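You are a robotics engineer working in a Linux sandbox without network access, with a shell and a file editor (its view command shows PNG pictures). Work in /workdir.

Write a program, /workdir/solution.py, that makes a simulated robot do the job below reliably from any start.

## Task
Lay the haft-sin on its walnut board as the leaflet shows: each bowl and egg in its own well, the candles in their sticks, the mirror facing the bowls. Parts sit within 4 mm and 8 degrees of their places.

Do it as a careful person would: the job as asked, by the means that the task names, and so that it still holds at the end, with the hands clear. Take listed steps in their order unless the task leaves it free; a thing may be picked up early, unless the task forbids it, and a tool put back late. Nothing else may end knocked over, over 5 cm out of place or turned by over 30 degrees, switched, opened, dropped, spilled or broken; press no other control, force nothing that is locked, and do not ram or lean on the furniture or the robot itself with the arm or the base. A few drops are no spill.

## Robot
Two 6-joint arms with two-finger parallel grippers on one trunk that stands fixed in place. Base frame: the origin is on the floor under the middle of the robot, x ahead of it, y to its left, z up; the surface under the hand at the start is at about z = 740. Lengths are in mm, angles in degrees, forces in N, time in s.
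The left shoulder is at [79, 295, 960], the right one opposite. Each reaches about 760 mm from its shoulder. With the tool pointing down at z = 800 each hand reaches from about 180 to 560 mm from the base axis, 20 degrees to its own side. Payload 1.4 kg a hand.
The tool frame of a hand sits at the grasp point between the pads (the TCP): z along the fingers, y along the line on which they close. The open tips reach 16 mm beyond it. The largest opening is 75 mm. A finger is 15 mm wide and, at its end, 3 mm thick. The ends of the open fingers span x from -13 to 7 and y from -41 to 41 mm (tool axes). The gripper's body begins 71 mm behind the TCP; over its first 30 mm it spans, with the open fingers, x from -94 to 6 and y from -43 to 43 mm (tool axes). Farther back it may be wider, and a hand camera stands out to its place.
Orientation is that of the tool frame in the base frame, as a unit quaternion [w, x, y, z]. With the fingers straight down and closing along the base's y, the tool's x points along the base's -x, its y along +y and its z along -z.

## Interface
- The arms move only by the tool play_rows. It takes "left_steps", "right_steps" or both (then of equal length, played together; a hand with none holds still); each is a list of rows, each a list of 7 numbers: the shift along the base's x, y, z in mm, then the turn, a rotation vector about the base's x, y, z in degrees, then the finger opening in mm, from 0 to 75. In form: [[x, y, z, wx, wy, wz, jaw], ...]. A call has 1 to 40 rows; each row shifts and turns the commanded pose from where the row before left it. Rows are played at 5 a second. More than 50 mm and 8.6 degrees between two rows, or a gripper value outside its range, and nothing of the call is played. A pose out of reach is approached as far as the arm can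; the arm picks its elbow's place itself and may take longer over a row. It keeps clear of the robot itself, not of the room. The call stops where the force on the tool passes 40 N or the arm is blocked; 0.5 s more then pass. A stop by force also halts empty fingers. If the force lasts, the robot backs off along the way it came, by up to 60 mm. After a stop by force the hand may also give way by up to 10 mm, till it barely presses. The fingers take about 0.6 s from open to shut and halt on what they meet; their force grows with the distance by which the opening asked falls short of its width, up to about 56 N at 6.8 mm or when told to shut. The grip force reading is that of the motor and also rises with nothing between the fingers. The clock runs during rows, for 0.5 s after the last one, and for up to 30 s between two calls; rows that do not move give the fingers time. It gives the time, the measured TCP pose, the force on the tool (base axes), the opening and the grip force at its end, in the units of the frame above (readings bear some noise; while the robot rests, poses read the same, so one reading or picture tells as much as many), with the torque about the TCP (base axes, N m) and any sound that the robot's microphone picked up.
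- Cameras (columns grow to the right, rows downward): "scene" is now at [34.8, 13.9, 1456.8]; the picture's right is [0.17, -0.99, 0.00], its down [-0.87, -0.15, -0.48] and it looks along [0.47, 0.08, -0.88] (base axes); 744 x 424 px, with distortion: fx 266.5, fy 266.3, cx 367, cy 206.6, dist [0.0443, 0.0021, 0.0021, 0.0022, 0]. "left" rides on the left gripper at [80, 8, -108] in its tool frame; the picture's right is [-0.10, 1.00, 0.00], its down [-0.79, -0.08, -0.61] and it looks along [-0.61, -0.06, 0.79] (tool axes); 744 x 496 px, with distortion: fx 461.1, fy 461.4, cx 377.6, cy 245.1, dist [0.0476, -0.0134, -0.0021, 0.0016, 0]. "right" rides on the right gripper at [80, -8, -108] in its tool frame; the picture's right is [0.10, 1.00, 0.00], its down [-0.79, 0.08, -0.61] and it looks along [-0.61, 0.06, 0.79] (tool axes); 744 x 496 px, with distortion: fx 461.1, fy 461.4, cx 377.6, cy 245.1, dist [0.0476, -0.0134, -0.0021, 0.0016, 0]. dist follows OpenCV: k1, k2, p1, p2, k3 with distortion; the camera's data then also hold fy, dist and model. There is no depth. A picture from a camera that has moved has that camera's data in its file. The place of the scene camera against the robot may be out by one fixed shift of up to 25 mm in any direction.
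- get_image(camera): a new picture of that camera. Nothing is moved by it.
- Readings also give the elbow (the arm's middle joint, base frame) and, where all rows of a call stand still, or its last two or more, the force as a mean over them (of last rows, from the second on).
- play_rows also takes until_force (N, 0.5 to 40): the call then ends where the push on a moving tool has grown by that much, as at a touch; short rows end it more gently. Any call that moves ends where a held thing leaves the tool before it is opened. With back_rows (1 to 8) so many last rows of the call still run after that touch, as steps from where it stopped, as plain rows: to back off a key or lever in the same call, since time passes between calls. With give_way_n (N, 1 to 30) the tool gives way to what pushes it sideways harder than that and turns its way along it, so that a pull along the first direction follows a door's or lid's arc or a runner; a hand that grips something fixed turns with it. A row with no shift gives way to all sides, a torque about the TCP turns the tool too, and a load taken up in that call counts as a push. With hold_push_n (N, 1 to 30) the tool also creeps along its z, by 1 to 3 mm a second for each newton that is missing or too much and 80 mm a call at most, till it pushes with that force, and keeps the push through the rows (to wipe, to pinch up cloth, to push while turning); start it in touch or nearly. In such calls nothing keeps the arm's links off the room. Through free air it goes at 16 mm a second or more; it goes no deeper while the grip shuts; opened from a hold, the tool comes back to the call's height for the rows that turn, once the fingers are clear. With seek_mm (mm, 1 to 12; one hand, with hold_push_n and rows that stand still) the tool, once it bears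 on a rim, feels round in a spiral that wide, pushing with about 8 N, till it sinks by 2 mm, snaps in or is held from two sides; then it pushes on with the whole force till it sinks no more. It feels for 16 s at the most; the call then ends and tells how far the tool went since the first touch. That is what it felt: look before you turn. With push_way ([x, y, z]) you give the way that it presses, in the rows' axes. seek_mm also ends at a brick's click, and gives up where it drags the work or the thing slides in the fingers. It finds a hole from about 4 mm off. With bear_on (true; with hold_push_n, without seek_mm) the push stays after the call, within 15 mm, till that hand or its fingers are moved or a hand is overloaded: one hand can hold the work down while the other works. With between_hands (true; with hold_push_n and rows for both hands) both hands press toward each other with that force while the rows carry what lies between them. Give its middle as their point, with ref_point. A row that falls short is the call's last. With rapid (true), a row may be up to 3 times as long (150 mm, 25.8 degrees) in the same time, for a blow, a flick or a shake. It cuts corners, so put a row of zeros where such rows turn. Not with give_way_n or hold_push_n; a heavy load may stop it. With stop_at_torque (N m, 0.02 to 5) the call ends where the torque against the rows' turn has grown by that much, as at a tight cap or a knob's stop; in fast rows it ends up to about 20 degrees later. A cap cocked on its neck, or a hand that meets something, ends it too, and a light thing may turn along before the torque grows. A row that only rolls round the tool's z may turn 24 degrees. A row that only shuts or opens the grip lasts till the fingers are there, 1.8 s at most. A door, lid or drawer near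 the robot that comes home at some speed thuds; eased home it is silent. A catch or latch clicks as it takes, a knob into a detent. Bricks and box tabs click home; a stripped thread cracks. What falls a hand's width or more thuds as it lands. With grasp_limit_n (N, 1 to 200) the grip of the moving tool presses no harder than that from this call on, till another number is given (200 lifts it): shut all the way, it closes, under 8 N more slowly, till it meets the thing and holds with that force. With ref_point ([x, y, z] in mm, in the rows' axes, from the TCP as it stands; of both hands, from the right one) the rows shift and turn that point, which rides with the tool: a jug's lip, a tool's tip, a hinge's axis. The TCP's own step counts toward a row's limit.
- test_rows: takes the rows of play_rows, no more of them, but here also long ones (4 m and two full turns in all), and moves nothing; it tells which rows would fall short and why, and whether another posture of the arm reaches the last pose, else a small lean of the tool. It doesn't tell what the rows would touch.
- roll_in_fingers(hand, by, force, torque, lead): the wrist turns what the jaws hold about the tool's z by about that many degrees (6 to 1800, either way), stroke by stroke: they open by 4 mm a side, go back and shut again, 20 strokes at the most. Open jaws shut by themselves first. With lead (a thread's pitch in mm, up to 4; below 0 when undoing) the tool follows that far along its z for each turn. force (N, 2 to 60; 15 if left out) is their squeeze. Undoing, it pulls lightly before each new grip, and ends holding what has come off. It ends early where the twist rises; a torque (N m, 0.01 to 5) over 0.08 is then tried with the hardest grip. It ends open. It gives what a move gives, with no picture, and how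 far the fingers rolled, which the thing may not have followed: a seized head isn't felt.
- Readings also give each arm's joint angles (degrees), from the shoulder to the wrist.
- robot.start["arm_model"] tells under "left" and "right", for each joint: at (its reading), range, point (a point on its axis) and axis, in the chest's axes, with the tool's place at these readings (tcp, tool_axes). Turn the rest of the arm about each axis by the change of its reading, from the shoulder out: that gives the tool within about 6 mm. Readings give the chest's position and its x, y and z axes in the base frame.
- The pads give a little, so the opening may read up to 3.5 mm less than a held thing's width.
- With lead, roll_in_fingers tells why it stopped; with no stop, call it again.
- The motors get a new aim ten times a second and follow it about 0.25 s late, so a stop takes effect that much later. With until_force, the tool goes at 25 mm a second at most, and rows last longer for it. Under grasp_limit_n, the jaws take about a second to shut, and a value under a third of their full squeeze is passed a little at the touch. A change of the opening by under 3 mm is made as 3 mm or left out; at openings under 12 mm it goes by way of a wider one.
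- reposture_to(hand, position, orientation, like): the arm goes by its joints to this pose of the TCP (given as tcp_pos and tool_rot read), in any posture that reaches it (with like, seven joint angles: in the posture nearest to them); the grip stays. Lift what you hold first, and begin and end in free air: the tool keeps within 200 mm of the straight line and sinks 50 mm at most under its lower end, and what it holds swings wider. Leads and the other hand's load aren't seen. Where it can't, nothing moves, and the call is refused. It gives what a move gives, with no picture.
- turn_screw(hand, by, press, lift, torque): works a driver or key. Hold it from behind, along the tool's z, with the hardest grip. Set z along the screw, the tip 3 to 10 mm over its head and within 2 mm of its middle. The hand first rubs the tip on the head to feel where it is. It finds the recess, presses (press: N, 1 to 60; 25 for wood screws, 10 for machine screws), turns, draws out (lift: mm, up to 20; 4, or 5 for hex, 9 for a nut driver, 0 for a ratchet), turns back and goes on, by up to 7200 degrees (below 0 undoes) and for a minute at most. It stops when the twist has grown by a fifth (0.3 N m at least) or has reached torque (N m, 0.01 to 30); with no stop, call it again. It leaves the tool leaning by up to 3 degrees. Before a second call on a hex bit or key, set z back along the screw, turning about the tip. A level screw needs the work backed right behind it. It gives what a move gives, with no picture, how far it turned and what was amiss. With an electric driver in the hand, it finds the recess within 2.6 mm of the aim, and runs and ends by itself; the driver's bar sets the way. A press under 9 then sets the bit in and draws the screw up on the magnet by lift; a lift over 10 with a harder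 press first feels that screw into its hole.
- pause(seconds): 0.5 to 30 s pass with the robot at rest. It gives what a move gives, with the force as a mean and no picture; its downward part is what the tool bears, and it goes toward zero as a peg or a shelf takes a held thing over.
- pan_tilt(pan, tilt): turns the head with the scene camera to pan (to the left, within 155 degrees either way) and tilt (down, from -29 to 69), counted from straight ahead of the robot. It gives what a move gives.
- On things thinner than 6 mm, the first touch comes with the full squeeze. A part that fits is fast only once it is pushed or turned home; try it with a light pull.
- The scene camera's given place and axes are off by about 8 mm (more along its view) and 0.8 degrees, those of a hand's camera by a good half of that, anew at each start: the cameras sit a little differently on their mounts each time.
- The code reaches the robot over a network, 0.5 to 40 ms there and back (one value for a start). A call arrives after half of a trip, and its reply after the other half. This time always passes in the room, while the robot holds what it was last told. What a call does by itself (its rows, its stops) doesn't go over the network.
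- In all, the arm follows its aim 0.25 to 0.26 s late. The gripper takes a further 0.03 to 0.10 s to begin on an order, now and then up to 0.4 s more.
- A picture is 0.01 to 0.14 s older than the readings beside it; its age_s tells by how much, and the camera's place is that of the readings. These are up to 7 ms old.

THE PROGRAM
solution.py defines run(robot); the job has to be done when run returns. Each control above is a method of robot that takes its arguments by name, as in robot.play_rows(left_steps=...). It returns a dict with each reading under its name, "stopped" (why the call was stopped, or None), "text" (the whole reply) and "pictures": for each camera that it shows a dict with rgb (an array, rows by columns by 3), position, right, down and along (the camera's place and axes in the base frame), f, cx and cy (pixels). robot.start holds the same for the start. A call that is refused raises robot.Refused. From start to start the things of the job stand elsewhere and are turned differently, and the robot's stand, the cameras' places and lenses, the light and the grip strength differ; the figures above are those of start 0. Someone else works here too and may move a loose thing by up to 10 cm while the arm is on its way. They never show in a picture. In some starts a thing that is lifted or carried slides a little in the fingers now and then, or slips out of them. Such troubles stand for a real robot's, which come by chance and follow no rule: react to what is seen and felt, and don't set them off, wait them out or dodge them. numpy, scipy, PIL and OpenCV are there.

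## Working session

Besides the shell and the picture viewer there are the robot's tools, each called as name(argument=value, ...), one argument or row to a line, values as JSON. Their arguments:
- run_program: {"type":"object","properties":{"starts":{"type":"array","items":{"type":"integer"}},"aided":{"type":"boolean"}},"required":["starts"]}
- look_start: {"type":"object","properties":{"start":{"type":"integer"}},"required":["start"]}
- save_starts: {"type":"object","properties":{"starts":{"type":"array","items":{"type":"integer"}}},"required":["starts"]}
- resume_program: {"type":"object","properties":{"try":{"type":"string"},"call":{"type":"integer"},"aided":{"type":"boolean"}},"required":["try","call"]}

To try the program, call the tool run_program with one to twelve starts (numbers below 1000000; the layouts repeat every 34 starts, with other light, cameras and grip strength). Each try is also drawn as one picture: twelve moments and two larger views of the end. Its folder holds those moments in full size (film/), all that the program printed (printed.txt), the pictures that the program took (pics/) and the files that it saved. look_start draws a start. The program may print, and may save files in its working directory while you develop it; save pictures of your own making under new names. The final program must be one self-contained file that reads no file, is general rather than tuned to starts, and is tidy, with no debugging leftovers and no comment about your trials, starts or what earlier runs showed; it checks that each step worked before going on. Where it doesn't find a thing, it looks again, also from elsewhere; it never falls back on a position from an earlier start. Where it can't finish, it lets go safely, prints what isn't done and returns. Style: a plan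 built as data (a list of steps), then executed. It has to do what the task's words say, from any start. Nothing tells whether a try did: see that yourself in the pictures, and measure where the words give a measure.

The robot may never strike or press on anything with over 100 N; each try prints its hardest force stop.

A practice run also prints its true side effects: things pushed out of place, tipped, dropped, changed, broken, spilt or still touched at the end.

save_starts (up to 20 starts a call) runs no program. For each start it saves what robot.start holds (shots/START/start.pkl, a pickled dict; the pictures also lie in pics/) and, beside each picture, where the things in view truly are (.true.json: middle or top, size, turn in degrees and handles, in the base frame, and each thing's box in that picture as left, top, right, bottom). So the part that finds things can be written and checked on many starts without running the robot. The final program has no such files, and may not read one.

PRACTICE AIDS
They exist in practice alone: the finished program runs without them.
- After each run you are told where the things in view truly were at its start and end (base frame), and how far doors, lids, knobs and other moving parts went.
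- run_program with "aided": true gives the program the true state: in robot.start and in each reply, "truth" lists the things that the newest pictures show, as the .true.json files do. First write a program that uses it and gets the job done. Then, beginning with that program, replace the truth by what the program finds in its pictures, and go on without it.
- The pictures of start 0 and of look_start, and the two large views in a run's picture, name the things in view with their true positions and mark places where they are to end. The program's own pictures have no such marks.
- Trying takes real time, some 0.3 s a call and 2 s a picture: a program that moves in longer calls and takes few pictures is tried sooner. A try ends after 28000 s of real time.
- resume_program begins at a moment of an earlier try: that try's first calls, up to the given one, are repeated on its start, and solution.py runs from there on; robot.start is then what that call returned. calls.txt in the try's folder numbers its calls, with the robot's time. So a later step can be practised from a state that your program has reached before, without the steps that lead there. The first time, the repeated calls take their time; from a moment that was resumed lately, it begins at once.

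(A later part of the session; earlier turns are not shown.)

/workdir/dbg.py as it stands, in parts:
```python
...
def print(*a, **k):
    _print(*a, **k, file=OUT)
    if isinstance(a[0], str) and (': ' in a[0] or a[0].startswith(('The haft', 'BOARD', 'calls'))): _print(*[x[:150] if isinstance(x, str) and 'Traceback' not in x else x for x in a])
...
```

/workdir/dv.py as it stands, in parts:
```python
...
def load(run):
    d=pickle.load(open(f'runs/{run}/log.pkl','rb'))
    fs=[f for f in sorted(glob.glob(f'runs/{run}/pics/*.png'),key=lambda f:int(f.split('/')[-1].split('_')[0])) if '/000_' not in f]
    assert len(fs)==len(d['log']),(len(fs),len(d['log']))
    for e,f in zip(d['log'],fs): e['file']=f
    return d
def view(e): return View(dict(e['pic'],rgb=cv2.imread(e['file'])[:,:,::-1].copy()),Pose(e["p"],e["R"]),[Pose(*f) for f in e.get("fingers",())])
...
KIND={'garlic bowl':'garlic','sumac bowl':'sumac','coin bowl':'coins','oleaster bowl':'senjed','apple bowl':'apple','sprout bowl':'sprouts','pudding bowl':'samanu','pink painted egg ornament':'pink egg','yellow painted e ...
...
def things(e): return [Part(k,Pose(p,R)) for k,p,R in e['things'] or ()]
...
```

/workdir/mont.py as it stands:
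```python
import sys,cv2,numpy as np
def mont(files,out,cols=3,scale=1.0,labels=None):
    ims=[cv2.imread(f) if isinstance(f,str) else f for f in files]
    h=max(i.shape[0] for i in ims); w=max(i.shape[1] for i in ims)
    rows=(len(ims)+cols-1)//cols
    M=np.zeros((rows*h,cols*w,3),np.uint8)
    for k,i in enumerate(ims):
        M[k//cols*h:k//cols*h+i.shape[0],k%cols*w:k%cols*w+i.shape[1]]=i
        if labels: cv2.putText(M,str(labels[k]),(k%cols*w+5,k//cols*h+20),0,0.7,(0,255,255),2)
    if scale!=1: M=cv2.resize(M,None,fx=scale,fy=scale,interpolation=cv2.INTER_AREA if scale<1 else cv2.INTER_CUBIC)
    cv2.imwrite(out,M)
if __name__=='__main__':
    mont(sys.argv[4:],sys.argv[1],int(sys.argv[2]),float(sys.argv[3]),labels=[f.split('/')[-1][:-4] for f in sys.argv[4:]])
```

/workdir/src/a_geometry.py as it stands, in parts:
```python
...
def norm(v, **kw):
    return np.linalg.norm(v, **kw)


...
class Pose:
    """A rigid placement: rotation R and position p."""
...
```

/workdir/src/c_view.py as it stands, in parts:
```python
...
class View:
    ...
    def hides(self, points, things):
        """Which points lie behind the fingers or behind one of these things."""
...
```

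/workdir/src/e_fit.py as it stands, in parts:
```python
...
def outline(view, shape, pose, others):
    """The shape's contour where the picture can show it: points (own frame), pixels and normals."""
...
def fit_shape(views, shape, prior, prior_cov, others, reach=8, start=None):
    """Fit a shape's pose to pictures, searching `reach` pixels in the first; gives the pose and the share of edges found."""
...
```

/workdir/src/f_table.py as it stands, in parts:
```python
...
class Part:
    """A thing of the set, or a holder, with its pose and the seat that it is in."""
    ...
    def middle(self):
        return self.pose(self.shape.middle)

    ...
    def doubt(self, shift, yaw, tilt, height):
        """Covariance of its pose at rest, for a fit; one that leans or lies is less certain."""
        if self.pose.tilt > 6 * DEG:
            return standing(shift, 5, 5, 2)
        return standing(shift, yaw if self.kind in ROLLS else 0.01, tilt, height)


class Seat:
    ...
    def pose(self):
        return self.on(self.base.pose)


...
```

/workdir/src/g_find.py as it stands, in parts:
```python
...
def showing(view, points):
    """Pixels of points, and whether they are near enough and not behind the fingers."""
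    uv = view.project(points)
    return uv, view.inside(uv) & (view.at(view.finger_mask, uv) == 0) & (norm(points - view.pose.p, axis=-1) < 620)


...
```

```bash
cd /workdir && cat src/i_job.py
```

```text
# ---------------------------------------------------------------- looking about

# Views for calibration and search: a point in the board's frame (y toward the arm's side), distance, pitch, swing.
BOARD_VIEWS = [((-40, 0), 430, 0, 0), ((30, -60), 310, 25, -20), ((-60, 90), 280, 0, 25),
               ((-20, 20), 280, 38, 10), ((50, 60), 310, 15, -45), ((-20, 0), 215, 20, 0)]
TRAY_VIEWS = [((-60, 320), 380, 0, 0), ((70, 280), 350, 15, 15), ((70, 380), 350, 15, -20), ((-30, 360), 360, 20, 10)]
WIDER_VIEWS = [((0, 100), 420, 10, 0), ((-100, 260), 400, 0, 30), ((110, 240), 400, 20, 0),
               ((0, 330), 330, 5, -30), ((0, 450), 420, 15, 0)]
REVIEW_VIEWS = [((-30, 60), 300, 10, 0), ((30, 60), 300, 30, -15)]
SEARCH_VIEWS = [(330, 5, 0), (300, 20, 25), (300, 20, -30), (420, 0, 0), (270, 30, 0)]


class Lookout:
    """Moves the hands about and keeps the picture of the table up to date."""

    def __init__(self, robot):
        self.robot = robot
        self.arms = [Arm(robot, "left"), Arm(robot, "right")]
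        self.table, self.busy = None, None

    def park(self, arm):
        goal = Pose([230, 500 * arm.side, 990], tool_axes(10 * DEG, 45 * DEG * arm.side))
        if self.table:
            self.travel(arm, goal, OPEN)
        else:
            arm.follow(np.linspace(arm.q, arm.solve(goal.p, goal.R), 10)[1:], 45, OPEN)
        self.busy = None

    def travel(self, arm, goal, jaw=None):
        """Go to a tool pose round the obstacles, once the other arm is out of the way."""
        if self.busy not in (arm, None):
            self.park(self.busy)
        self.busy = arm
        path, gaps = plan_path(self.table, arm, goal, max(arm.width, jaw or 0))
        arm.follow(path, np.clip(1.2 * gaps, 10, 45), jaw)

    def look(self, arm, touching=False, afresh=False):
        """A picture from a hand. Where it shows the board, the hand's place is corrected by it.

        With `afresh`, a board that isn't where it should be is sought."""
        arm.drift = Pose()
        picture = self.robot.get_image(camera=arm.name)["pictures"][arm.name]
        if arm.load:
            arm.load.pose = arm.load_pose()
        (camera, slope), board = arm.camera(arm.q, arm.lean), self.table.pose
        view = View(picture, camera, finger_frames(arm.camera_mount.inv(), arm.width))
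        axes = np.kron(np.eye(2), board.R)
        cov = axes.T @ (slope @ arm.cal_cov @ slope.T + spread(1.5 if touching else 0.45, 0.12)) @ axes
        hidden, seen = view.cover(self.table.things(), 5), None
        view.predicted = view.pose  # dbg
        if arm.sightings:
            seen = track_board(view, board.inv() @ camera, 2 * cov, hidden, len(arm.sightings) < 6)
        if not seen and (afresh or len(arm.sightings) < 2):
            guess = search_board(view, board.p, 120, hidden)[0]
            seen = track_board(view, guess.inv() @ camera, 2 * spread(25, 5), hidden, True)
            if seen and afresh:
                self.table.shift(camera @ seen[0].inv())
                print("BOARD SHIFT", self.table.pose.p - board.p)  # dbg
                seen = None
        if seen:
            view.pose, view.on_board = board @ seen[0], True
            if not touching:
                own_cov = axes @ np.linalg.inv(seen[1] + np.linalg.inv(spread(30, 5))) @ axes.T
                arm.sightings.append((arm.q, arm.lean, view.pose, own_cov))
                calibrate(arm)
            arm.drift = view.pose @ arm.camera(arm.q, arm.lean)[0].inv()
        record(self, arm, view, seen)  # dbg
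        return view

    def look_at(self, arm, point, distance, pitch, swing, afresh=False):
        self.travel(arm, vantage(self.table, arm, point, distance, pitch, swing * arm.side), None if arm.load else OPEN)
        return self.look(arm, afresh=afresh)

    def tour(self, stops):
        """Pictures from these views with each hand in turn."""
        return [self.look_at(arm, self.table.pose([x, y * arm.side, 0]), *stance)
                for arm in sorted(self.arms, key=lambda arm: arm is not self.busy) for (x, y), *stance in stops]

    def nearer_arm(self, point):
        return self.busy if self.busy and abs(point[1]) < 120 else self.arms[int(point[1] < 0)]

    def find_board(self):
        """Find the board with the head's camera, turning the head if need be."""
        for arm in self.arms:
            self.park(arm)
        for head in (None, (0, 60), (25, 50), (-25, 50)):
            if head:
                self.robot.pan_tilt(pan=head[0], tilt=head[1])
            picture = self.robot.get_image(camera="scene")["pictures"]["scene"]
            view = View(picture, stated_pose(picture))
            record(self, None, view, None)  # dbg
            pose, match = search_board(view, [450, 0], 300, view.cover([], 0))
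            print("board", pose.p, pose.yaw / DEG, match)  # dbg
            if match > 0.3:
                self.table = Table(pose)
                return
        raise Trouble("the board can't be found")

    def take_stock(self, kinds):
        """Calibrate both arms on the board and find the parts of these kinds, from further sides if some are missing."""
        for stops in (BOARD_VIEWS * (not self.table.parts) + TRAY_VIEWS + REVIEW_VIEWS * bool(self.table.parts), WIDER_VIEWS):
            missing = list((Counter(kinds) - Counter(part.kind for part in self.table.parts)).elements())
            if missing:
                views = self.tour(stops)
                if min(len(arm.sightings) for arm in self.arms) < 3:
                    raise Trouble("the hands' cameras don't make out the board")
                known = self.table.parts
                for part in detect(self.table, views, missing, self.table.pose.p, (300, 600), known, bool(known)):
                    self.table.add(part)
        compare(self)  # dbg

    def refit(self, view, part):
        """Measure a part at rest anew; false if it isn't about where it was."""
        covers = self.table.covers(part)
        pose, share = measure(view, part.shape, part.pose, part.doubt(6, 6, 0.01, 0.3), covers, 30)
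        if part.kind in HELD_IN_HOLDERS and part.pose.tilt < 20 * DEG:
            pose, share = leaning_fit(view, part.shape, part.pose, 8, covers, (pose, share))
        note("refit", part.kind, pose - part.pose, share)  # dbg
        if share > 0.48:
            self.table.move(part, pose)
        return share > 0.48

    def is_in(self, view, part, seat):
        """Whether a picture shows a part in a seat, within what the job allows. If so, its place there is noted."""
        covers, home = self.table.covers(part), seat.pose
        cov = standing(2 if seat.depth else 3, 2 if part.kind in ROLLS else 0.01, 1.5, 2 if seat.depth else 1)
        pose, share = leaning_fit(view, part.shape, home, 5, covers, measure(view, part.shape, home, cov, covers, 14))
        miss = pose - home
        note("seated?", part.kind, miss, share)  # dbg
        if share < 0.5 or norm(miss[3:]) > 7 * DEG or seat.depth and norm(miss[:3]) > 4:
            return False
        if view.on_board:
            pose = measure(view, part.shape, home, standing(1.5, 2 if part.kind in ROLLS else 0.01), covers, 14)[0]
        part.pose, part.seat = pose if view.on_board else home, seat
        return True

    def search(self, part, seat):
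        """Look from ever more sides for a part that isn't where it was. It may have fallen over, or got into this seat."""
        spot, views, part.seat = self.table.grounded(part.middle[:2]), [], None
        known = [other for other in self.table.parts if other is not part]
        for stance in SEARCH_VIEWS:
            views.append(self.look_at(self.nearer_arm(spot), spot, *stance))
            if seat.depth and norm((seat.pose.p - spot)[:2]) < 40 and self.is_in(views[-1], part, seat):
                return
            for found in detect(self.table, views[-3:], [part.kind], spot, (170, 170), known, True):
                spot = self.table.grounded(found.middle[:2])
                print("FOUND", part.kind, found.middle - self.table.pose.p, found.pose.tilt / DEG, found.merit)  # dbg
                if len(views) > 1 and found.merit > 0.72 - 0.06 * len(views):
                    return self.table.move(part, found.pose)
        self.table.parts.remove(part)
        self.take_stock([other.kind for other in known] + [part.kind])


# ---------------------------------------------------------------- picking and placing

GRIP_FORCE = 35
# Square parts enter by one corner, set back from its walls: how far (mm) along their x and y, and how tilted (degrees).
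CORNER_FIRST = {"foot": ((2.5, 2.5), (5, 3)), "mirror": ((0, 2), (0, 4))}
# For each try at a seat: how far (mm) beyond it to aim, along the line of sight.
AIM_SHIFTS = [0, 0, 1.5, -1.5, 3, -3]
STEADY = np.diag([1, 1, 1, 30, 30, 30])
DOWN = -np.eye(6)[2]


def corner_first(part, pose):
    """The pose in which a part's lowest corner is at the level of `pose`, and the way it must then slide."""
    (x, y), (tilt_x, tilt_y) = CORNER_FIRST.get(part.kind, ((0, 0), (0, 0)))
    way = turn(UP * wrap(pose.yaw, np.pi)) @ [x, y, 0]
    tilted = pose.moved(np.r_[-way, turn(UP * wrap(pose.yaw, np.pi)) @ [-tilt_y * DEG, tilt_x * DEG, 0]])
    return tilted.raised(pose.p[2] - tilted(part.shape.points)[:, 2].min()), way


class Job(Lookout):
    def measure_hold(self, arm, view):
        """Find how the part lies in the fingers; it may have slid or swung there."""
        part, tool, covers = arm.load, arm.pose(), self.table.covers(arm.load)
        first, last = tool @ arm.first_hold, tool @ arm.hold
        cov = gripped(tool, first, 2, 3)
        pose, share = measure(view, part.shape, first, cov, covers, 10, last)
        note("hold", part.kind, np.kron(np.eye(2), tool.R.T) @ (pose - first), share)  # dbg
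        if share < 0.8:
            side = tool.R[:, 1]
            across = unit(np.cross(side, last(part.shape.middle) - view.pose.p))
            swings = [tool @ Pose(R=turn(np.array([0, angle, 0]) * DEG)) @ arm.hold for angle in np.arange(-30, 31, 2.5)]
            shifts = lattice((0.8 * across, 20), (3 * np.cross(side, across), 6), (0.8 * side, 3))
            other, other_share = best_fit([view], part.shape, swings, shifts, cov, covers)
            note("hold+", part.kind, np.kron(np.eye(2), tool.R.T) @ (other - first), other_share)  # dbg
            if other_share > max(share + 0.08, 0.45):
                pose, share, arm.first_hold = other, other_share, tool.inv() @ other
        part.pose = pose if share > 0.45 else last
        arm.hold = tool.inv() @ part.pose
        return share > 0.45

    def sight_seat(self, view, seat):
        """Where a picture shows a seat."""
        base = seat.base
        if base is self.table:
            return seat.pose
        cov = standing(1.2, 1.2 if base.kind in CORNER_FIRST else 0.01, 0.2, 0.8 if view.on_board else 1.5)
        pose, share = fit_shape([view], base.shape, base.pose, cov, self.table.covers(base), 8)
        note("seat", base.kind, pose - base.pose, share)  # dbg
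        return seat.on(pose if share > 0.4 else base.pose)

    def pick(self, part, leg):
        """Close the fingers on a part, after a last look at it."""
        arm, grip = leg.arm, leg.grip
        for _ in range(3):
            planned = grasp_pose(part.pose, grip, leg.pitch, leg.pick_heading)
            self.travel(arm, backed(planned, APPROACH), spare_opening(grip))
            if not self.refit(self.look(arm), part):
                raise Trouble(f"the {part.kind} isn't where it was")
            goal = grasp_pose(part.pose, grip, leg.pitch, leg.pick_heading)
            if norm(goal.p - planned.p) < 10:
                break
        arm.follow(np.r_[arm.line(backed(goal, 35)), arm.line(backed(goal, 5), backed(goal, 35))])
        error = arm.settle(goal, np.diag([1, 1, 1, 30, 30, 40 if grip.headings else 8]), 1.3)
        if error > 5:
            raise Trouble(f"the hand doesn't get to the {part.kind}")
        arm.set_jaw(0, grasp_limit_n=GRIP_FORCE)
        note("grasp", part.kind, arm.pose() - goal, error, arm.width)  # dbg
        if abs(arm.width + 1 - grip.width) > 4:
            raise Trouble(f"the grip missed the {part.kind}")
        arm.load, arm.load_width, part.seat = part, arm.width, None
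        arm.hold = arm.first_hold = arm.pose().inv() @ part.pose
        lying, cov = part.pose, part.doubt(1.5, 1.5, 0.7, 1.0)
        view, tool = self.look(arm, touching=True), arm.pose()
        pose, share = measure(view, part.shape, lying, cov, self.table.covers(part), 8)
        note("gripped", part.kind, np.kron(np.eye(2), tool.R.T) @ (pose - lying), share)  # dbg
        arm.hold = arm.first_hold = tool.inv() @ (pose if share > 0.4 else lying)
        if lying.p[2] < TRAY_Z + 5 and lying.tilt < 6 * DEG and part.kind not in HELD_IN_HOLDERS:
            self.table.vacated.append(lying)

    def aim(self, arm, seat, spin, shift):
        """Hold the part just over its seat, so that lowering the shoulder alone takes it in. Gives the goal and the entry."""
        part = arm.load
        yaw_weight = 45 if part.kind in CORNER_FIRST else 8
        tolerance = 0.8 if part.kind == "candle" else 1.1 if seat.depth else 3
        for look in range(5):
            view = self.look(arm)
            if not self.measure_hold(arm, view) and seat.name != "stopover":
                raise Trouble(f"the {part.kind} can't be made out in the fingers")
            goal = (self.sight_seat(view, seat) @ spin).moved(shift * unit((seat.pose.p - view.pose.p) * [1, 1, 0]))
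            entry = corner_first(part, goal.raised(seat.depth))[0] if seat.depth else goal
            arc = arm.shoulder_arc(entry.p)[0]
            weights = np.diag([1, 1, 0.3, 30, 30, yaw_weight]) @ (np.eye(6) - np.outer(arc - np.eye(6)[2], np.eye(6)[2]))
            start = entry.moved(5 * arc)
            note("aim", seat.name, part.pose - start, norm(weights @ (start - part.pose)))  # dbg
            if norm(weights @ (start - part.pose)) < tolerance * (1 + 0.2 * look):
                break
            if norm((start - part.pose)[3:5]) > 9 * DEG:
                arm.follow(arm.line(arm.pose().raised(10)), 6)
                self.travel(arm, start.raised(12) @ arm.hold.inv())
            else:
                arm.settle(start, weights, 0.7 * tolerance, arm.hold)
        return goal, entry

    def enter(self, arm, seat, goal, entry):
        """Lower the part to the rim and slide its corner home if it has one. Gives the pose to press it toward."""
        for _ in range(10):
            height = arm.load_pose().p[2] - entry.p[2] + 2.5
            if height < 0 or arm.strain() > 7:
                break
            arm.nudge(np.eye(6)[1] * -min(height + 1, 3) * arm.shoulder_arc(entry.p)[1], learn=0)
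            note("  lower", "", arm.load_pose() - entry, arm.strain(), *arm.force)  # dbg
        way = corner_first(arm.load, goal)[1] * (seat.depth > 0)
        for _ in range(4 if way.any() else 0):
            now = arm.load_pose()
            miss = entry.moved(2.2 * way) - now
            miss[:3] = *np.clip(miss[:2], -2, 2), -2 if arm.strain() < 4 else 0
            arm.nudge(arm.correction(miss, now.p, STEADY), learn=0)
            note("  slide", "", arm.load_pose() - goal, arm.strain(), *arm.force)  # dbg
        return goal.moved(0.7 * way)

    def press(self, arm, seat, goal, firm):
        """Press the part down, keeping it upright, till the arm is strained enough; a tight fit takes more."""
        on_rim, inside, at_bottom = (22, 80 if firm else 55, 52) if arm.load.kind == "candle" else (10, 18 if firm else 12, 6)
        entered = False
        for _ in range(36):
            now = arm.load_pose()
            height = now.p[2] - goal.p[2]
            if not entered and height < seat.depth - 4.5:
                entered, goal = True, goal.moved((now.p - goal.p) * [0.5, 0.5, 0])
            if height < -5 or arm.force[2] > 27 or arm.strain() > (at_bottom if height < 0.5 else inside if entered or firm else on_rim):
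                break
            miss = (goal - now) * [0.6, 0.6, 0, 0.6, 0.6, 0.6] + 3 * DOWN
            arm.nudge(arm.correction(miss, now.p, STEADY), learn=0)
            note("  press", "", arm.load_pose() - goal, arm.strain(), *arm.force)  # dbg

    def standoff(self, arm, seat):
        """How far the held part is from its seat, sideways and upward, and how much it leans, by a new picture."""
        view = self.look(arm, touching=True)
        self.measure_hold(arm, view)
        miss = arm.load.pose.p - self.sight_seat(view, seat).p
        note("pressed", seat.name, np.r_[miss, 0, 0, 0], arm.load.pose.tilt / DEG)  # dbg
        return norm(miss[:2]), miss[2], arm.load.pose.tilt

    def place(self, leg, lift):
        """Lift the held part by so much, carry it to its seat and let go once it is seen to be in."""
        arm, seat, part = leg.arm, leg.seat, leg.arm.load
        spin = Pose.upright((0, 0, 0), leg.place_heading - leg.pick_heading)
        arm.follow(arm.climb(arm.pose(), arm.pose().p[2] + lift), 8)
        for count, shift in enumerate(AIM_SHIFTS):
            if count == 3:
                self.look_at(arm, self.table.pose([-20, 0, 0]), 380, 10, 0, afresh=True)
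            if count in (0, 3):
                self.travel(arm, (seat.pose @ spin).raised(seat.depth + 15) @ arm.hold.inv())
            goal, entry = self.aim(arm, seat, spin, shift)
            self.press(arm, seat, self.enter(arm, seat, goal, entry), False)
            if not seat.depth:
                return self.release(arm, seat)
            for firm in (True, True, False):
                aside, height, tilt = self.standoff(arm, seat)
                if not firm or aside > 4.5 or not (1.5 if part.kind == "candle" else 2.5) < height < seat.depth - 2:
                    break
                self.press(arm, seat, Pose.upright(arm.load.pose.p - height * UP, arm.load.pose.yaw), True)
            wedged = part.kind == "candle" and height < seat.depth - 4
            if aside < 4.5 and (abs(height) < 4 and tilt < 6 * DEG or wedged):
                return self.release(arm, seat)
            arm.follow(arm.line(arm.pose().raised(max(seat.depth - height, 0) + 10)), 4)
        raise Trouble(f"the {part.kind} doesn't go into its place")

    def release(self, arm, seat):
        arm.set_jaw(arm.load_width + 16)
        arm.load.pose, arm.load.seat, arm.load = seat.pose, seat, None
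        arm.follow(arm.line(backed(arm.pose(), APPROACH)))

    def confirm(self, part, views):
        """Check that a part is in its seat, by these pictures and if need be from elsewhere."""
        arm = self.nearer_arm(part.pose.p)
        closer = (self.look_at(arm, part.pose([0, 0, 20]), 240, 15, swing) for swing in (0, 30))
        if not any(self.is_in(view, part, part.seat) for view in chain(views, closer)):
            raise Trouble(f"the {part.kind} isn't in its place")

    def let_go(self, arm):
        """Lower what is held till it bears on something, open the fingers and rise."""
        try:
            for _ in range(80):
                if not arm.holding() or arm.strain() > 9:
                    break
                arm.nudge(arm.correction(4 * DOWN, arm.pose().p, STEADY), learn=0)
        finally:
            if arm.load:
                arm.load.pose, arm.load = arm.load_pose(), None
            if arm.jaw < 10:
                arm.set_jaw(arm.width + 16 * (arm.width > 10))
        arm.follow(arm.climb(arm.pose(), arm.pose().p[2] + 50), 8)

    def recover(self, part, leg, home):
        """After a failed leg: put back what is held, or else get the hand clear; then find the part again."""
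        if leg.arm.holding():
            attempt(f"Putting back the {part.kind}", self.place, leg._replace(seat=home, place_heading=leg.pick_heading), 10)
        attempt("Letting go", self.let_go, leg.arm)
        self.search(part, leg.seat)

    def carry_out(self, step):
        """Bring a part of the step's kind into the step's place, in as many legs and tries as it takes."""
        base = self.table if step.base is None else self.table.part_in(step.base)
        if base is None:
            raise Trouble(f"the {step.base} isn't in place")
        seat = Seat(step.name, base, Pose(step.offset), step.depth)
        for _ in range(12):
            part, leg = plan_move(self.table, self.arms, step.kind, seat)
            print("==", seat.name, part.kind, leg.arm.name, round(leg.pitch / DEG), leg.grip, leg.seat.name, round(leg.seat.pose.tilt / DEG), round(leg.cost))  # dbg
            home = self.table.resting_place(part)
            try:
                self.pick(part, leg)
                self.place(leg, 14 + max(home.depth, 8 * (part.pose.p[2] > TRAY_Z + 5)))
                if leg.seat.pose.tilt > 6 * DEG:
                    self.search(part, leg.seat)
                else:
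                    self.confirm(part, [self.look(leg.arm)])
            except Trouble as trouble:
                print(f"{step.name}: {trouble}; trying again")
                self.recover(part, leg, home)
            if self.table.part_in(step.name):
                return
        raise Trouble("too many tries have failed")

    def review(self):
        """Look the board over once more; a part that has left its place is sought and counts as loose again."""
        views = self.tour(REVIEW_VIEWS)
        for part in [part for part in self.table.parts if not part.is_loose()]:
            try:
                self.confirm(part, best_views(views, part.shape, part.pose))
            except Trouble as trouble:
                print(f"Looking over the board: {trouble}")
                if not any(other.seat and other.seat.base is part for other in self.table.parts):
                    self.search(part, part.seat)

    def stand_down(self):
        if self.busy:
            if self.busy.load:
                self.let_go(self.busy)
            self.park(self.busy)


# ---------------------------------------------------------------- the plan

# A step: the place's name, the kind of part, what it stands in (None: the board), where, and how deep.
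Step = namedtuple("Step", "name kind base offset depth")


def in_well(name, kind=None):
    return Step(name, kind or name, None, (*WELLS[name], -8), 8)


PLAN = [in_well("left stick", "stick"), in_well("right stick", "stick"), Step("foot", "foot", None, (82, 0, -8), 8),
        Step("left candle", "candle", "left stick", (0, 0, 52), 16),
        Step("right candle", "candle", "right stick", (0, 0, 52), 16),
        Step("mirror", "mirror", "foot", (0, 0, 8.3), 15.2),
        in_well("apple"), in_well("sprouts"), in_well("samanu"), in_well("pink egg"), in_well("yellow egg"),
        in_well("senjed"), in_well("coins"), in_well("sumac"), in_well("garlic")]


def run(robot):
    job = Job(robot)

    def steps_left():
        return [step for step in PLAN if not (job.table and job.table.part_in(step.name))]

    if attempt("Finding the board", job.find_board):
        for _ in range(3):
            attempt("Finding the parts", job.take_stock, [step.kind for step in PLAN])
            for step in steps_left():
                attempt(step.name, job.carry_out, step)
            attempt("Looking over the board", job.review)
            if not steps_left():
                break
    attempt("Standing down", job.stand_down)
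    print("Not done: " + ", ".join(step.name for step in steps_left()) if steps_left() else "The haft-sin is laid.")
```

```bash
cd /workdir && cat dbg.py drop.py falltest.py ed.py rp.py
```

```text
import pickle, traceback, time
np.set_printoptions(precision=1, suppress=True, linewidth=200)
LOG = []
STATE = {}
OUT = open('log.txt', 'w', buffering=1)
_print = print
def print(*a, **k):
    _print(*a, **k, file=OUT)
    if isinstance(a[0], str) and (': ' in a[0] or a[0].startswith(('The haft', 'BOARD', 'calls'))): _print(*[x[:150] if isinstance(x, str) and 'Traceback' not in x else x for x in a])
KIND = {'garlic bowl': 'garlic', 'sumac bowl': 'sumac', 'coin bowl': 'coins', 'oleaster bowl': 'senjed', 'apple bowl': 'apple', 'sprout bowl': 'sprouts', 'pudding bowl': 'samanu', 'pink painted egg ornament': 'pink egg', 'yellow painted egg ornament': 'yellow egg', 'brass candlestick': 'stick', 'red candle': 'candle', 'brass mirror foot': 'foot', 'arched mirror': 'mirror'}
def note(what, name, d=None, *more):
    print(what, name, *([] if d is None else [d[:3], d[3:] / DEG]), *[round(float(m), 2) if not isinstance(m, str) else m for m in more])
import sys
def record(job, arm, view, seen):
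    f = sys._getframe(2); tag = f.f_code.co_name; tag += ' ' + (f.f_locals['part'].kind if 'part' in f.f_locals else '')
    pic = STATE['reply']['pictures'][arm.name if arm else 'scene']
    P = lambda p: (p.p, p.R)
    LOG.append(dict(cam=arm.name if arm else 'scene', tag=tag, pic={k: x for k, x in pic.items() if k != 'rgb'}, p=view.pose.p, R=view.pose.R, fingers=[P(f) for f in view.fingers],
        truth=STATE['reply'].get('truth'), tracked=bool(seen), board=job.table and P(job.table.pose), things=job.table and [(t.kind, *P(t.pose)) for t in job.table.things()],
        load=arm and arm.load and job.table.things().index(arm.load), tool=arm and P(arm.pose()), q=arm and arm.q, lean=arm and arm.lean, width=arm and arm.width, call=STATE['calls']))
    if arm: note(f'#{len(LOG)-1} c{STATE["calls"]}', tag, *([view.pose - view.predicted, seen[2]] if seen else []))
class Spy:
    def __init__(s, robot): s.r = robot; STATE['calls'] = 0; STATE['play'] = []
    def __getattr__(s, n):
        f = getattr(s.r, n)
        if n in ('start', 'Refused') or not callable(f): return f
        def g(**k):
            STATE['calls'] += 1; r = f(**k)
            if n == 'get_image': STATE['reply'] = r
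            else:
                STATE['time'] = r.get('time_s')
                STATE['play'].append((STATE['calls'], n, k, {a: b for a, b in r.items() if a not in ('pictures', 'truth')}))
                if r.get('stopped'): print('STOPPED', STATE['calls'], r['stopped'])
                for key in r:
                    if 'sound' in key and r[key]: print('SOUND', STATE['calls'], r[key])
            return r
        return g
def true_parts(job, entries):
    T = []
    for e in entries[::-1]:
        for t in e['truth']:
            if not any(u['name'] == t['name'] and norm(np.subtract(u['centre'], t['centre'])) < 3 for u in T): T.append(t)
    B = [t for e in LOG for t in e['truth'] if 'board' in t['name']][-1]
    to = job.table.pose @ Pose.upright(np.array(B['centre']) + [0, 0, 11], (B['yaw'] + 90) * DEG).inv()
    return [(KIND[t['name']], to @ Pose.upright([*t['centre'][:2], t['foot_top_z'][0]], (t['yaw'] + 90) * DEG), t) for t in T if t['name'] in KIND]
def compare(job):
    print('stock', *[f"{p.kind}:{p.merit:.2f}" for p in job.table.parts if hasattr(p, 'merit')])
_run = run
def run(robot):
    try: _run(Spy(robot))
    except Exception: print(traceback.format_exc())
    finally:
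        pickle.dump(dict(log=LOG, play=STATE['play'], start={k: v for k, v in robot.start.items() if k != 'pictures'} | {'pictures': {c: {a: b for a, b in p.items() if a != 'rgb'} for c, p in robot.start['pictures'].items()}}), open('log.pkl', 'wb')); print('calls', STATE['calls'], 'pics', len(LOG), 'time', STATE.get('time'), 'cpu', round(time.process_time()))

_place = Job.place
DROPPED = Counter()
def place(self, leg, lift):
    arm, part = leg.arm, leg.arm.load
    if 'rng' not in STATE: STATE['rng'] = np.random.default_rng(int(abs(self.robot.start['left_tcp_pos'][0]) * 10))
    rng = STATE['rng']
    if not DROPPED[id(part)] and leg.seat.name != 'stopover':
        DROPPED[id(part)] += 1
        if rng.random() < DROP_RATE:
            arm.follow(arm.climb(arm.pose(), arm.pose().p[2] + lift), 8)
            spin = Pose.upright((0, 0, 0), leg.place_heading - leg.pick_heading)
            path, gaps = plan_path(self.table, arm, (leg.seat.pose @ spin).raised(leg.seat.depth + 15) @ arm.hold.inv(), arm.width)
            k = rng.integers(len(path) // 6, len(path) - 1)
            arm.follow(path[:k + 1], np.clip(1.2 * gaps[:k + 1], 10, 45))
            tilt = rng.choice([0, 0, 15, 30]) * rng.choice([-1, 1])
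            goal = arm.pose().raised(12 * (tilt != 0)) @ Pose(R=turn(np.array([0, tilt * DEG, 0])))
            if arm.room(arm.solve(goal.p, goal.R)) > 1 and self.table.clearance(goal, 75, self.table.obstacles(part)) > 5: arm.follow(arm.line(goal), 10)
            print('DROP: ', part.kind, arm.load_pose().p - self.table.pose.p, tilt)
            arm.play([], arm.width + 14, 4)
            raise Trouble('dropped on purpose')
    return _place(self, leg, lift)
Job.place = place
DROP_RATE = 0.4
from plantest import *
import copy as cp
TILTS={'egg':[(80,0)],'stick':[(95,0)],'candle':[(90,0)],'foot':[(90,0),(100,0),(90,90),(180,0)],'mirror':[(90,0),(90,180)],'bowl':[(45,0),(95,0),(95,0),(160,0)]}
def sort_of(k): return 'bowl' if k in BOWLS else 'egg' if 'egg' in k else k
def rest(tb,p,seat):
    P=seat.pose
    if P.tilt>45*DEG:
        yaw=np.arctan2(P.R[1,2],P.R[0,2]);t={'egg':80,'stick':95,'bowl':95}.get(sort_of(p.kind))
        return P if t is None else p.shape.laid(tb.grounded(P(p.shape.middle)[:2]),yaw,t*DEG)
    if P.tilt>.01: return Pose.upright(tb.grounded(P.p[:2]),P.yaw)
    return P
def solve(tb,A,st,seat,o,check=True):
    for n in range(7):
        p,l=plan_move(tb,A,st.kind,seat);o.append(f"{p.kind[:3]}:{l.arm.name[0]}{l.pitch/DEG:.0f}/{l.grip.height:.0f},{l.grip.depth:.0f}>{l.seat.name[:4]}{l.seat.pose.tilt/DEG:.0f}({l.cost:.0f})")
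        if check:
            a=l.arm;g=Pose([330,300*a.side,950],tool_axes(0,0));a.q=a.solve(g.p,g.R);a.width=75
            try: plan_path(tb,a,backed(grasp_pose(p.pose,l.grip,l.pitch,l.pick_heading),70),75);carry(tb,p,l)
            except Trouble as e: o.append('PATH');p.failed_legs.append(l);continue
        if p.pose.p[2]<749 and p.kind not in HELD_IN_HOLDERS and p.pose.tilt<.1: tb.vacated.append(p.pose)
        p.pose,p.seat=rest(tb,p,l.seat),l.seat
        if tb.part_in(st.name): return p,l
    raise Trouble('loop')
if __name__=='__main__':
  S=defaultdict(list) if 0 else {};only=sys.argv[3:]
  for s in range(int(sys.argv[1]),34,int(sys.argv[2])):
    tb,A=world(s);rng=np.random.default_rng(s)
    for st in PLAN:
        base=tb if st.base is None else tb.part_in(st.base)
        if base is None: continue
        seat=Seat(st.name,base,Pose(st.offset),st.depth);before={id(p):(p.pose,p.seat) for p in tb.parts};vac=list(tb.vacated)
        try: p,l=solve(tb,A,st,seat,[],False)
        except Trouble: continue
        after={id(q):(q.pose,q.seat) for q in tb.parts};vac2=list(tb.vacated);src=before[id(p)][0].p;k=sort_of(st.kind)
        for rep in range((2 if k in('mirror','foot') else 1)*(not only or k in only)*(k!='bowl' or rng.random()<.5)):
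            p.seat=None
            for _ in range(200):
                xy=(src+(seat.pose.p-src)*rng.random())[:2]+rng.normal(0,30,2);t,r=TILTS[k][rng.integers(len(TILTS[k]))]
                P=p.shape.laid(tb.grounded(xy),rng.uniform(0,2*np.pi),t*DEG,r*DEG);X=P(p.shape.skin)
                if (X[:,2]-tb.grounded(X[:,:2])[:,2]).min()>-1 and min(q.distance(P.local(tb.obstacles(p))).min() for q in p.shape.pieces)>0: break
            p.pose=P;o=[];t0=time.time();hidden=[q for q in tb.parts if q is not p and q.kind==p.kind and q.is_loose()]
            for q in hidden: q.kind='x'+q.kind;GRIPS[q.kind]=GRIPS[p.kind];FALLEN_GRIPS[q.kind]=[]
            try: solve(tb,A,st,seat,o);ok=1
            except Trouble as e: ok=0;o.append(str(e))
            for q in hidden: q.kind=p.kind
            S.setdefault(k,[]).append(ok)
            if not ok or only: print(s,st.name,'OK' if ok else 'FAIL',tb.pose.local(P(p.shape.middle)).round(),t,r,round(np.arctan2(P.R[1,2],P.R[0,2])/DEG),*o,f'{time.time()-t0:.0f}s',flush=True)
            for q in tb.parts: q.pose,q.seat=after[id(q)];q.failed_legs=[]
            tb.vacated=list(vac2)
  print({k:f'{sum(v)}/{len(v)}' for k,v in S.items()})
def sub(f,a,b):
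    f='src/'+f;s=open(f).read(); assert s.count(a)==1,(f,a,s.count(a)); open(f,'w').write(s.replace(a,b))
def cut(f,a,b,new):
    f='src/'+f;s=open(f).read(); i=s.index(a); j=s.index(b,i); open(f,'w').write(s[:i]+new+s[j:])
from dv import *
def state(run,i):
    d=load(run);L=d['log'];e=L[i]
    class Rb: start=d['start']
    A=[Arm(Rb,h) for h in('left','right')];tb=Table(Pose(*e['board']))
    for t in things(e): (tb.holders if 'holder' in t.kind else tb.parts).append(t)
    first=things(L[21]);tb.vacated=[t.pose for t in first if t.kind not in HELD_IN_HOLDERS and 'holder' not in t.kind and all(norm(u.pose.p-t.pose.p)>20 for u in tb.parts)]
    for t in tb.parts:
        if t.pose.tilt<.1 and abs(t.pose.p[2]-762)>4 and t.pose.p[2]>750: t.seat=Seat(t.kind,tb,tb.pose.inv()@t.pose,8)
    a=A[e['cam']=='right'];tool=Pose(*e['tool']);a.q=a.solve(tool.p,tool.R);a.width=e['width']
    return tb,A,a,L
```

```bash
cd /workdir && ls runs && cat dv.py | head -50 && ls runs/021_start102 && head -c 1500 runs/021_start102/printed.txt
```

```text
002_start1
004_start0
005_start1
006_start0
006_start33
006_start8
007_start33
008_start0
008_start2
008_start33
009_start0
010_start0
011_start0
012_start0
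013_start0
014_start33
015_start0
016_start0
016_start33
016_start5
017_start35
017_start36
017_start37
017_start38
017_start40
017_start41
017_start42
017_start43
017_start44
017_start45
017_start46
017_start47
018_start102
018_start104
018_start107
018_start108
018_start110
018_start115
018_start120
018_start126
019_start110
020_start110
021_start102
021_start110
import sys,glob,pickle,json,os
from mont import mont
exec(''.join(open(f).read() for f in sorted(glob.glob('/workdir/src/*.py'))))
np.set_printoptions(precision=2,suppress=True,linewidth=200)
def load(run):
    d=pickle.load(open(f'runs/{run}/log.pkl','rb'))
    fs=[f for f in sorted(glob.glob(f'runs/{run}/pics/*.png'),key=lambda f:int(f.split('/')[-1].split('_')[0])) if '/000_' not in f]
    assert len(fs)==len(d['log']),(len(fs),len(d['log']))
    for e,f in zip(d['log'],fs): e['file']=f
    return d
def view(e): return View(dict(e['pic'],rgb=cv2.imread(e['file'])[:,:,::-1].copy()),Pose(e["p"],e["R"]),[Pose(*f) for f in e.get("fingers",())])
def rect(v,c,half,z0,z1,s=8,side=None,step=10,up=UP):
    c=np.array(c,float)
    if side is None: side=unit(np.cross(c-v.pose.p,UP))
    a,b=np.meshgrid(np.arange(-half*s,half*s)/s,z1-np.arange((z1-z0)*s)/s)
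    uv=v.project(c+a[...,None]*side+b[...,None]*up).astype(np.float32)
    im=cv2.remap(v.rgb[:,:,::-1],uv,None,cv2.INTER_CUBIC).copy();o=im.copy()
    for x in range(-half//step*step,half,step): cv2.line(o,((x+half)*s,0),((x+half)*s,9999),(0,255,0));cv2.putText(im,str(x),((x+half)*s,12),0,.45,(0,0,255),1)
    for z in range(z0//step*step,z1,step): cv2.line(o,(0,(z1-z)*s),(9999,(z1-z)*s),(0,255,0));cv2.putText(im,str(z),(0,(z1-z)*s),0,.45,(0,0,255),1)
    return cv2.addWeighted(im,.65,o,.35,0)
def truth(d,n,k=0):
    t=[t for t in d['truth'] if n in t['name']][k];return np.array([*t['centre'][:2],744.])
def arms(d,s):
    class Rb: start=pickle.load(open(f'shots/{s}/start.pkl','rb'))
    A={h:Arm(Rb,h) for h in('left','right')}
    for h,a in A.items(): a.cal=d['cal'][h];a.camera_design=Pose(*d['design'][h])
    return A
KIND={'garlic bowl':'garlic','sumac bowl':'sumac','coin bowl':'coins','oleaster bowl':'senjed','apple bowl':'apple','sprout bowl':'sprouts','pudding bowl':'samanu','pink painted egg ornament':'pink egg','yellow painted egg ornament':'yellow egg','brass candlestick':'stick','red candle':'candle','brass mirror foot':'foot','arched mirror':'mirror'}
def tpose(t):
    k=KIND[t['name']];return Pose.upright([*t['centre'][:2],t['foot_top_z'][0]],(t['yaw']+90)*DEG if k in('foot','mirror') else 0)
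def things(e): return [Part(k,Pose(p,R)) for k,p,R in e['things'] or ()]
def dots(im,uv,col,r=1.):
    for u in uv:
        if np.abs(u).max()<5000: cv2.circle(im,(int(u[0]*16),int(u[1]*16)),int(16*r),col,-1,cv2.LINE_AA,4)
def crop(v,shape,pose,others=(),S=460,col=(0,255,0),pad=8):
    _,uv,n=outline(v,shape,pose,others);al=v.project(pose(shape.points));c=(al.min(0)+al.max(0))/2;h=(al.max(0)-al.min(0)).max()/2+pad;k=S/2/h
    im=cv2.warpAffine(v.rgb[:,:,::-1],np.array([[k,0,S/2-c[0]*k],[0,k,S/2-c[1]*k]]),(S,S),flags=cv2.INTER_CUBIC).copy()
    dots(im,(uv-c)*k+S/2,col);return im
def over(e,k=1.25,rows=400,T=None,flip=False):
    v=view(e);im=cv2.resize(v.rgb[:rows,:,::-1],None,fx=k,fy=k,interpolation=cv2.INTER_CUBIC).copy();T=T or things(e);o=(k-1)/2
    if e['board']:
        uv=v.project(Pose(*e['board'])(MARKS[0]));dots(im,uv[v.at(v.cover(T,0),uv)==0]*k+o,(255,255,0),.8)
    for t in T: dots(im,outline(v,t.shape,t.pose,[u for u in T if u is not t])[1]*k+o,(0,255,0),.7)
    return im
def show(run,idx,cols=2,k=1.25,rows=400):
    L=load(run)['log'];mont([over(L[i],k,rows) for i in idx],'v/m.png',cols,1,[f"{i} {L[i]['tag']}" for i in idx])
def truths(L):
    T=[]
    for e in L[::-1]:
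        for t in e['truth']:
calls.txt
film
film.png
log.pkl
log.txt
pics
printed.txt
solution.py
DROP:  stick [  -7.3 -304.2   25.8] -15
right stick: dropped on purpose; trying again
right stick: the pink egg isn't where it was; trying again
right stick: there is no free way
foot: the pink egg isn't where it was; trying again
foot: there is no free way
right candle: the right stick isn't in place
mirror: the foot isn't in place
DROP:  apple [ 3.1 79.9 14.6] 0
apple: dropped on purpose; trying again
pink egg: the pink egg isn't where it was; trying again
pink egg: there is no free way
garlic: the garlic isn't where it was; trying again
right stick: the stick can't be reached
right candle: the right stick isn't in place
DROP:  mirror [ 81.3 -37.7  30.6] -30
mirror: dropped on purpose; trying again
pink egg: the pink egg isn't where it was; trying again
pink egg: there is no free way
right stick: the pink egg isn't where it was; trying again
right stick: there is no free way
right candle: the right stick isn't in place
pink egg: the pink egg isn't where it was; trying again
pink egg: there is no free way
Not done: right stick, right candle, pink egg
calls 633 pics 146 time 1037.8 cpu 94
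```

```bash
cd /workdir && cat > moved.py <<'E'
import pickle,glob,sys,numpy as np
for f in sorted(glob.glob('runs/01[5-9]*/log.pkl')+glob.glob('runs/02*/log.pkl')):
    try: L=pickle.load(open(f,'rb'))['log']
    except Exception as e: continue
    if not L or not L[0].get('truth'): continue
    last={};out=[]
    for i,e in enumerate(L):
        for t in e.get('truth') or ():
            n=t['name']
            if n in('brass candlestick','red candle'): continue
            c=np.array(t['centre'])
            if n in last and np.linalg.norm(c-last[n][0])>8 and abs(c[2]-last[n][0][2])<2 and last[n][2] :
                out.append(f"{n} #{last[n][1]}->{i} d={(c-last[n][0]).round()} tags {L[last[n][1]]['tag']}|{e['tag']}")
            last[n]=(c,i,last.get(n,(c,0,True))[2] and (n not in last or np.linalg.norm(c-last[n][0])<8))
    print(f,len(L),*out,sep='\n   ')
E
python3 moved.py | head -80
```

```text
runs/016_start0/log.pkl
   209
   pink painted egg ornament #71->72 d=[-22. -50.   0.] tags place candle|aim candle
   yellow painted egg ornament #71->72 d=[  7. -56.   0.] tags place candle|aim candle
   arched mirror #71->72 d=[ -12. -106.    0.] tags place candle|aim candle
   coin bowl #194->195 d=[-35.  67.   0.] tags pick coins|look_at 
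runs/016_start33/log.pkl
   137
runs/016_start5/log.pkl
   204
   pink painted egg ornament #111->112 d=[-74.  18.   0.] tags aim candle|aim candle
   yellow painted egg ornament #111->112 d=[-71.  18.   0.] tags aim candle|aim candle
   arched mirror #111->112 d=[-73.  13.   0.] tags aim candle|aim candle
runs/017_start35/log.pkl
   21
runs/017_start36/log.pkl
   21
runs/017_start37/log.pkl
   21
runs/017_start38/log.pkl
   21
runs/017_start40/log.pkl
   21
runs/017_start41/log.pkl
   21
runs/017_start42/log.pkl
   21
runs/017_start43/log.pkl
   21
runs/017_start44/log.pkl
   21
runs/017_start45/log.pkl
   21
runs/017_start46/log.pkl
   21
runs/017_start47/log.pkl
   21
runs/018_start102/log.pkl
   197
   garlic bowl #133->134 d=[68. 48.  0.] tags carry_out yellow egg|pick garlic
runs/018_start104/log.pkl
   286
   coin bowl #226->227 d=[-20.  32.   0.] tags pick coins|look_at 
runs/018_start107/log.pkl
   182
runs/018_start108/log.pkl
   141
runs/018_start110/log.pkl
   216
   brass mirror foot #104->105 d=[19. 13.  0.] tags pick foot|look_at 
   pink painted egg ornament #172->173 d=[11. 25.  0.] tags pick candle|look_at 
   yellow painted egg ornament #172->173 d=[21. 24.  0.] tags pick candle|look_at 
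   arched mirror #172->173 d=[20.  5.  0.] tags pick candle|look_at 
runs/018_start115/log.pkl
   162
runs/018_start120/log.pkl
   258
runs/018_start126/log.pkl
   149
runs/021_start102/log.pkl
   146
   garlic bowl #95->96 d=[65. 22.  0.] tags carry_out sumac|pick garlic
runs/021_start110/log.pkl
   247
   brass mirror foot #32->33 d=[-17.  55.   0.] tags pick foot|look_at 
   oleaster bowl #135->136 d=[  18. -178.    1.] tags pick senjed|look_at 
   sumac bowl #171->172 d=[ -54. -169.   -1.] tags pick sumac|look_at 
```

```bash
cd /workdir && export OMP_NUM_THREADS=1 && cat > stray.py <<'E'
from dv import *
import time
def note(*a): pass
rows=[]
for run in sys.argv[1:]:
    L=load(run)['log']
    for i,e in enumerate(L):
        if i<21 or not e['tag'].startswith(('pick','look_at')) or e['load'] is not None: continue
        v=view(e);T=things(e);B=Part('board',Pose(*e['board']))
        for t in T:
            if 'holder' in t.kind or t.pose.p[2]>749: continue
            cov=[u for u in T if u is not t]+[B]
            n=len(outline(v,t.shape,t.pose,cov)[0])
            uv,sh=showing(v,t.pose(t.shape.envelope.points))
            hid=v.hides(t.pose(t.shape.envelope.points),[u for u in T if u is not t and norm(u.pose.p-t.pose.p)>5])
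            vis=(sh&~hid).mean()
            if vis<.6: continue
            t0=time.time();pose,share=fit_shape([v],t.shape,t.pose,t.doubt(4,4,.01,.3),cov,14)
            tr=[np.linalg.norm(np.array(x['centre'])[:2]-t.middle[:2]) for x in e['truth'] if KIND.get(x['name'])==t.kind]
            rows.append((vis,share,min(tr+[999]),norm((pose-t.pose)[:3]),time.time()-t0))
            if share<.5 or min(tr+[999])>35: print(run,i,e['tag'],t.kind,n,'vis %.2f share %.2f truth %.0f moved %.1f'%rows[-1][:4], 'dist %.0f'%norm(t.pose.p-v.pose.p))
R=np.array(rows);print(len(R),np.percentile(R[:,1],[1,5,25,50]),np.percentile(R[:,3],[50,90,99]),R[:,4].mean())
E
timeout 550 python3 stray.py 018_start102 018_start107 018_start115 021_start102 018_start126 018_start108
```

```text
018_start102 134 pick garlic garlic 268 vis 1.00 share 0.05 truth 86 moved 5.4 dist 222
018_start102 135 look_at  garlic 251 vis 1.00 share 0.06 truth 86 moved 7.0 dist 325
018_start102 136 look_at  garlic 254 vis 1.00 share 0.04 truth 86 moved 9.6 dist 295
018_start107 41 pick stick stick 259 vis 1.00 share 0.38 truth 20 moved 11.8 dist 234
021_start102 30 look_at  pink egg 291 vis 1.00 share 0.24 truth 208 moved 5.4 dist 267
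021_start102 31 pick pink egg pink egg 309 vis 1.00 share 0.14 truth 208 moved 8.6 dist 232
021_start102 32 look_at  pink egg 198 vis 1.00 share 0.10 truth 208 moved 10.9 dist 332
021_start102 33 look_at  pink egg 303 vis 1.00 share 0.16 truth 208 moved 1.0 dist 268
021_start102 34 pick pink egg pink egg 331 vis 1.00 share 0.20 truth 208 moved 8.5 dist 229
021_start102 35 look_at  pink egg 189 vis 1.00 share 0.15 truth 208 moved 10.2 dist 333
021_start102 36 look_at  pink egg 293 vis 1.00 share 0.20 truth 208 moved 0.1 dist 267
021_start102 67 pick pink egg pink egg 305 vis 1.00 share 0.17 truth 208 moved 8.8 dist 232
021_start102 68 look_at  pink egg 194 vis 1.00 share 0.11 truth 208 moved 9.3 dist 332
021_start102 69 look_at  pink egg 300 vis 1.00 share 0.22 truth 208 moved 0.2 dist 268
021_start102 96 pick garlic garlic 270 vis 1.00 share 0.03 truth 69 moved 8.8 dist 219
021_start102 97 look_at  garlic 246 vis 1.00 share 0.09 truth 69 moved 4.0 dist 325
021_start102 98 look_at  garlic 169 vis 0.88 share 0.05 truth 69 moved 3.1 dist 257
021_start102 109 pick foot pink egg 332 vis 1.00 share 0.12 truth 208 moved 10.6 dist 235
021_start102 129 pick pink egg pink egg 334 vis 1.00 share 0.12 truth 208 moved 6.5 dist 214
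021_start102 130 look_at  pink egg 195 vis 1.00 share 0.08 truth 208 moved 7.5 dist 336
021_start102 131 look_at  pink egg 303 vis 1.00 share 0.19 truth 208 moved 0.4 dist 269
021_start102 136 pick pink egg pink egg 312 vis 1.00 share 0.15 truth 208 moved 9.3 dist 234
021_start102 137 look_at  pink egg 193 vis 1.00 share 0.09 truth 208 moved 10.6 dist 335
021_start102 138 look_at  pink egg 300 vis 1.00 share 0.18 truth 208 moved 0.7 dist 271
021_start102 139 pick pink egg pink egg 332 vis 1.00 share 0.14 truth 208 moved 9.6 dist 214
021_start102 140 look_at  pink egg 190 vis 1.00 share 0.08 truth 208 moved 9.1 dist 334
021_start102 141 look_at  pink egg 296 vis 1.00 share 0.19 truth 208 moved 0.6 dist 269
351 [0.06 0.17 0.8  0.87] [ 1.26  3.66 10.58] 0.03050042013836722
```

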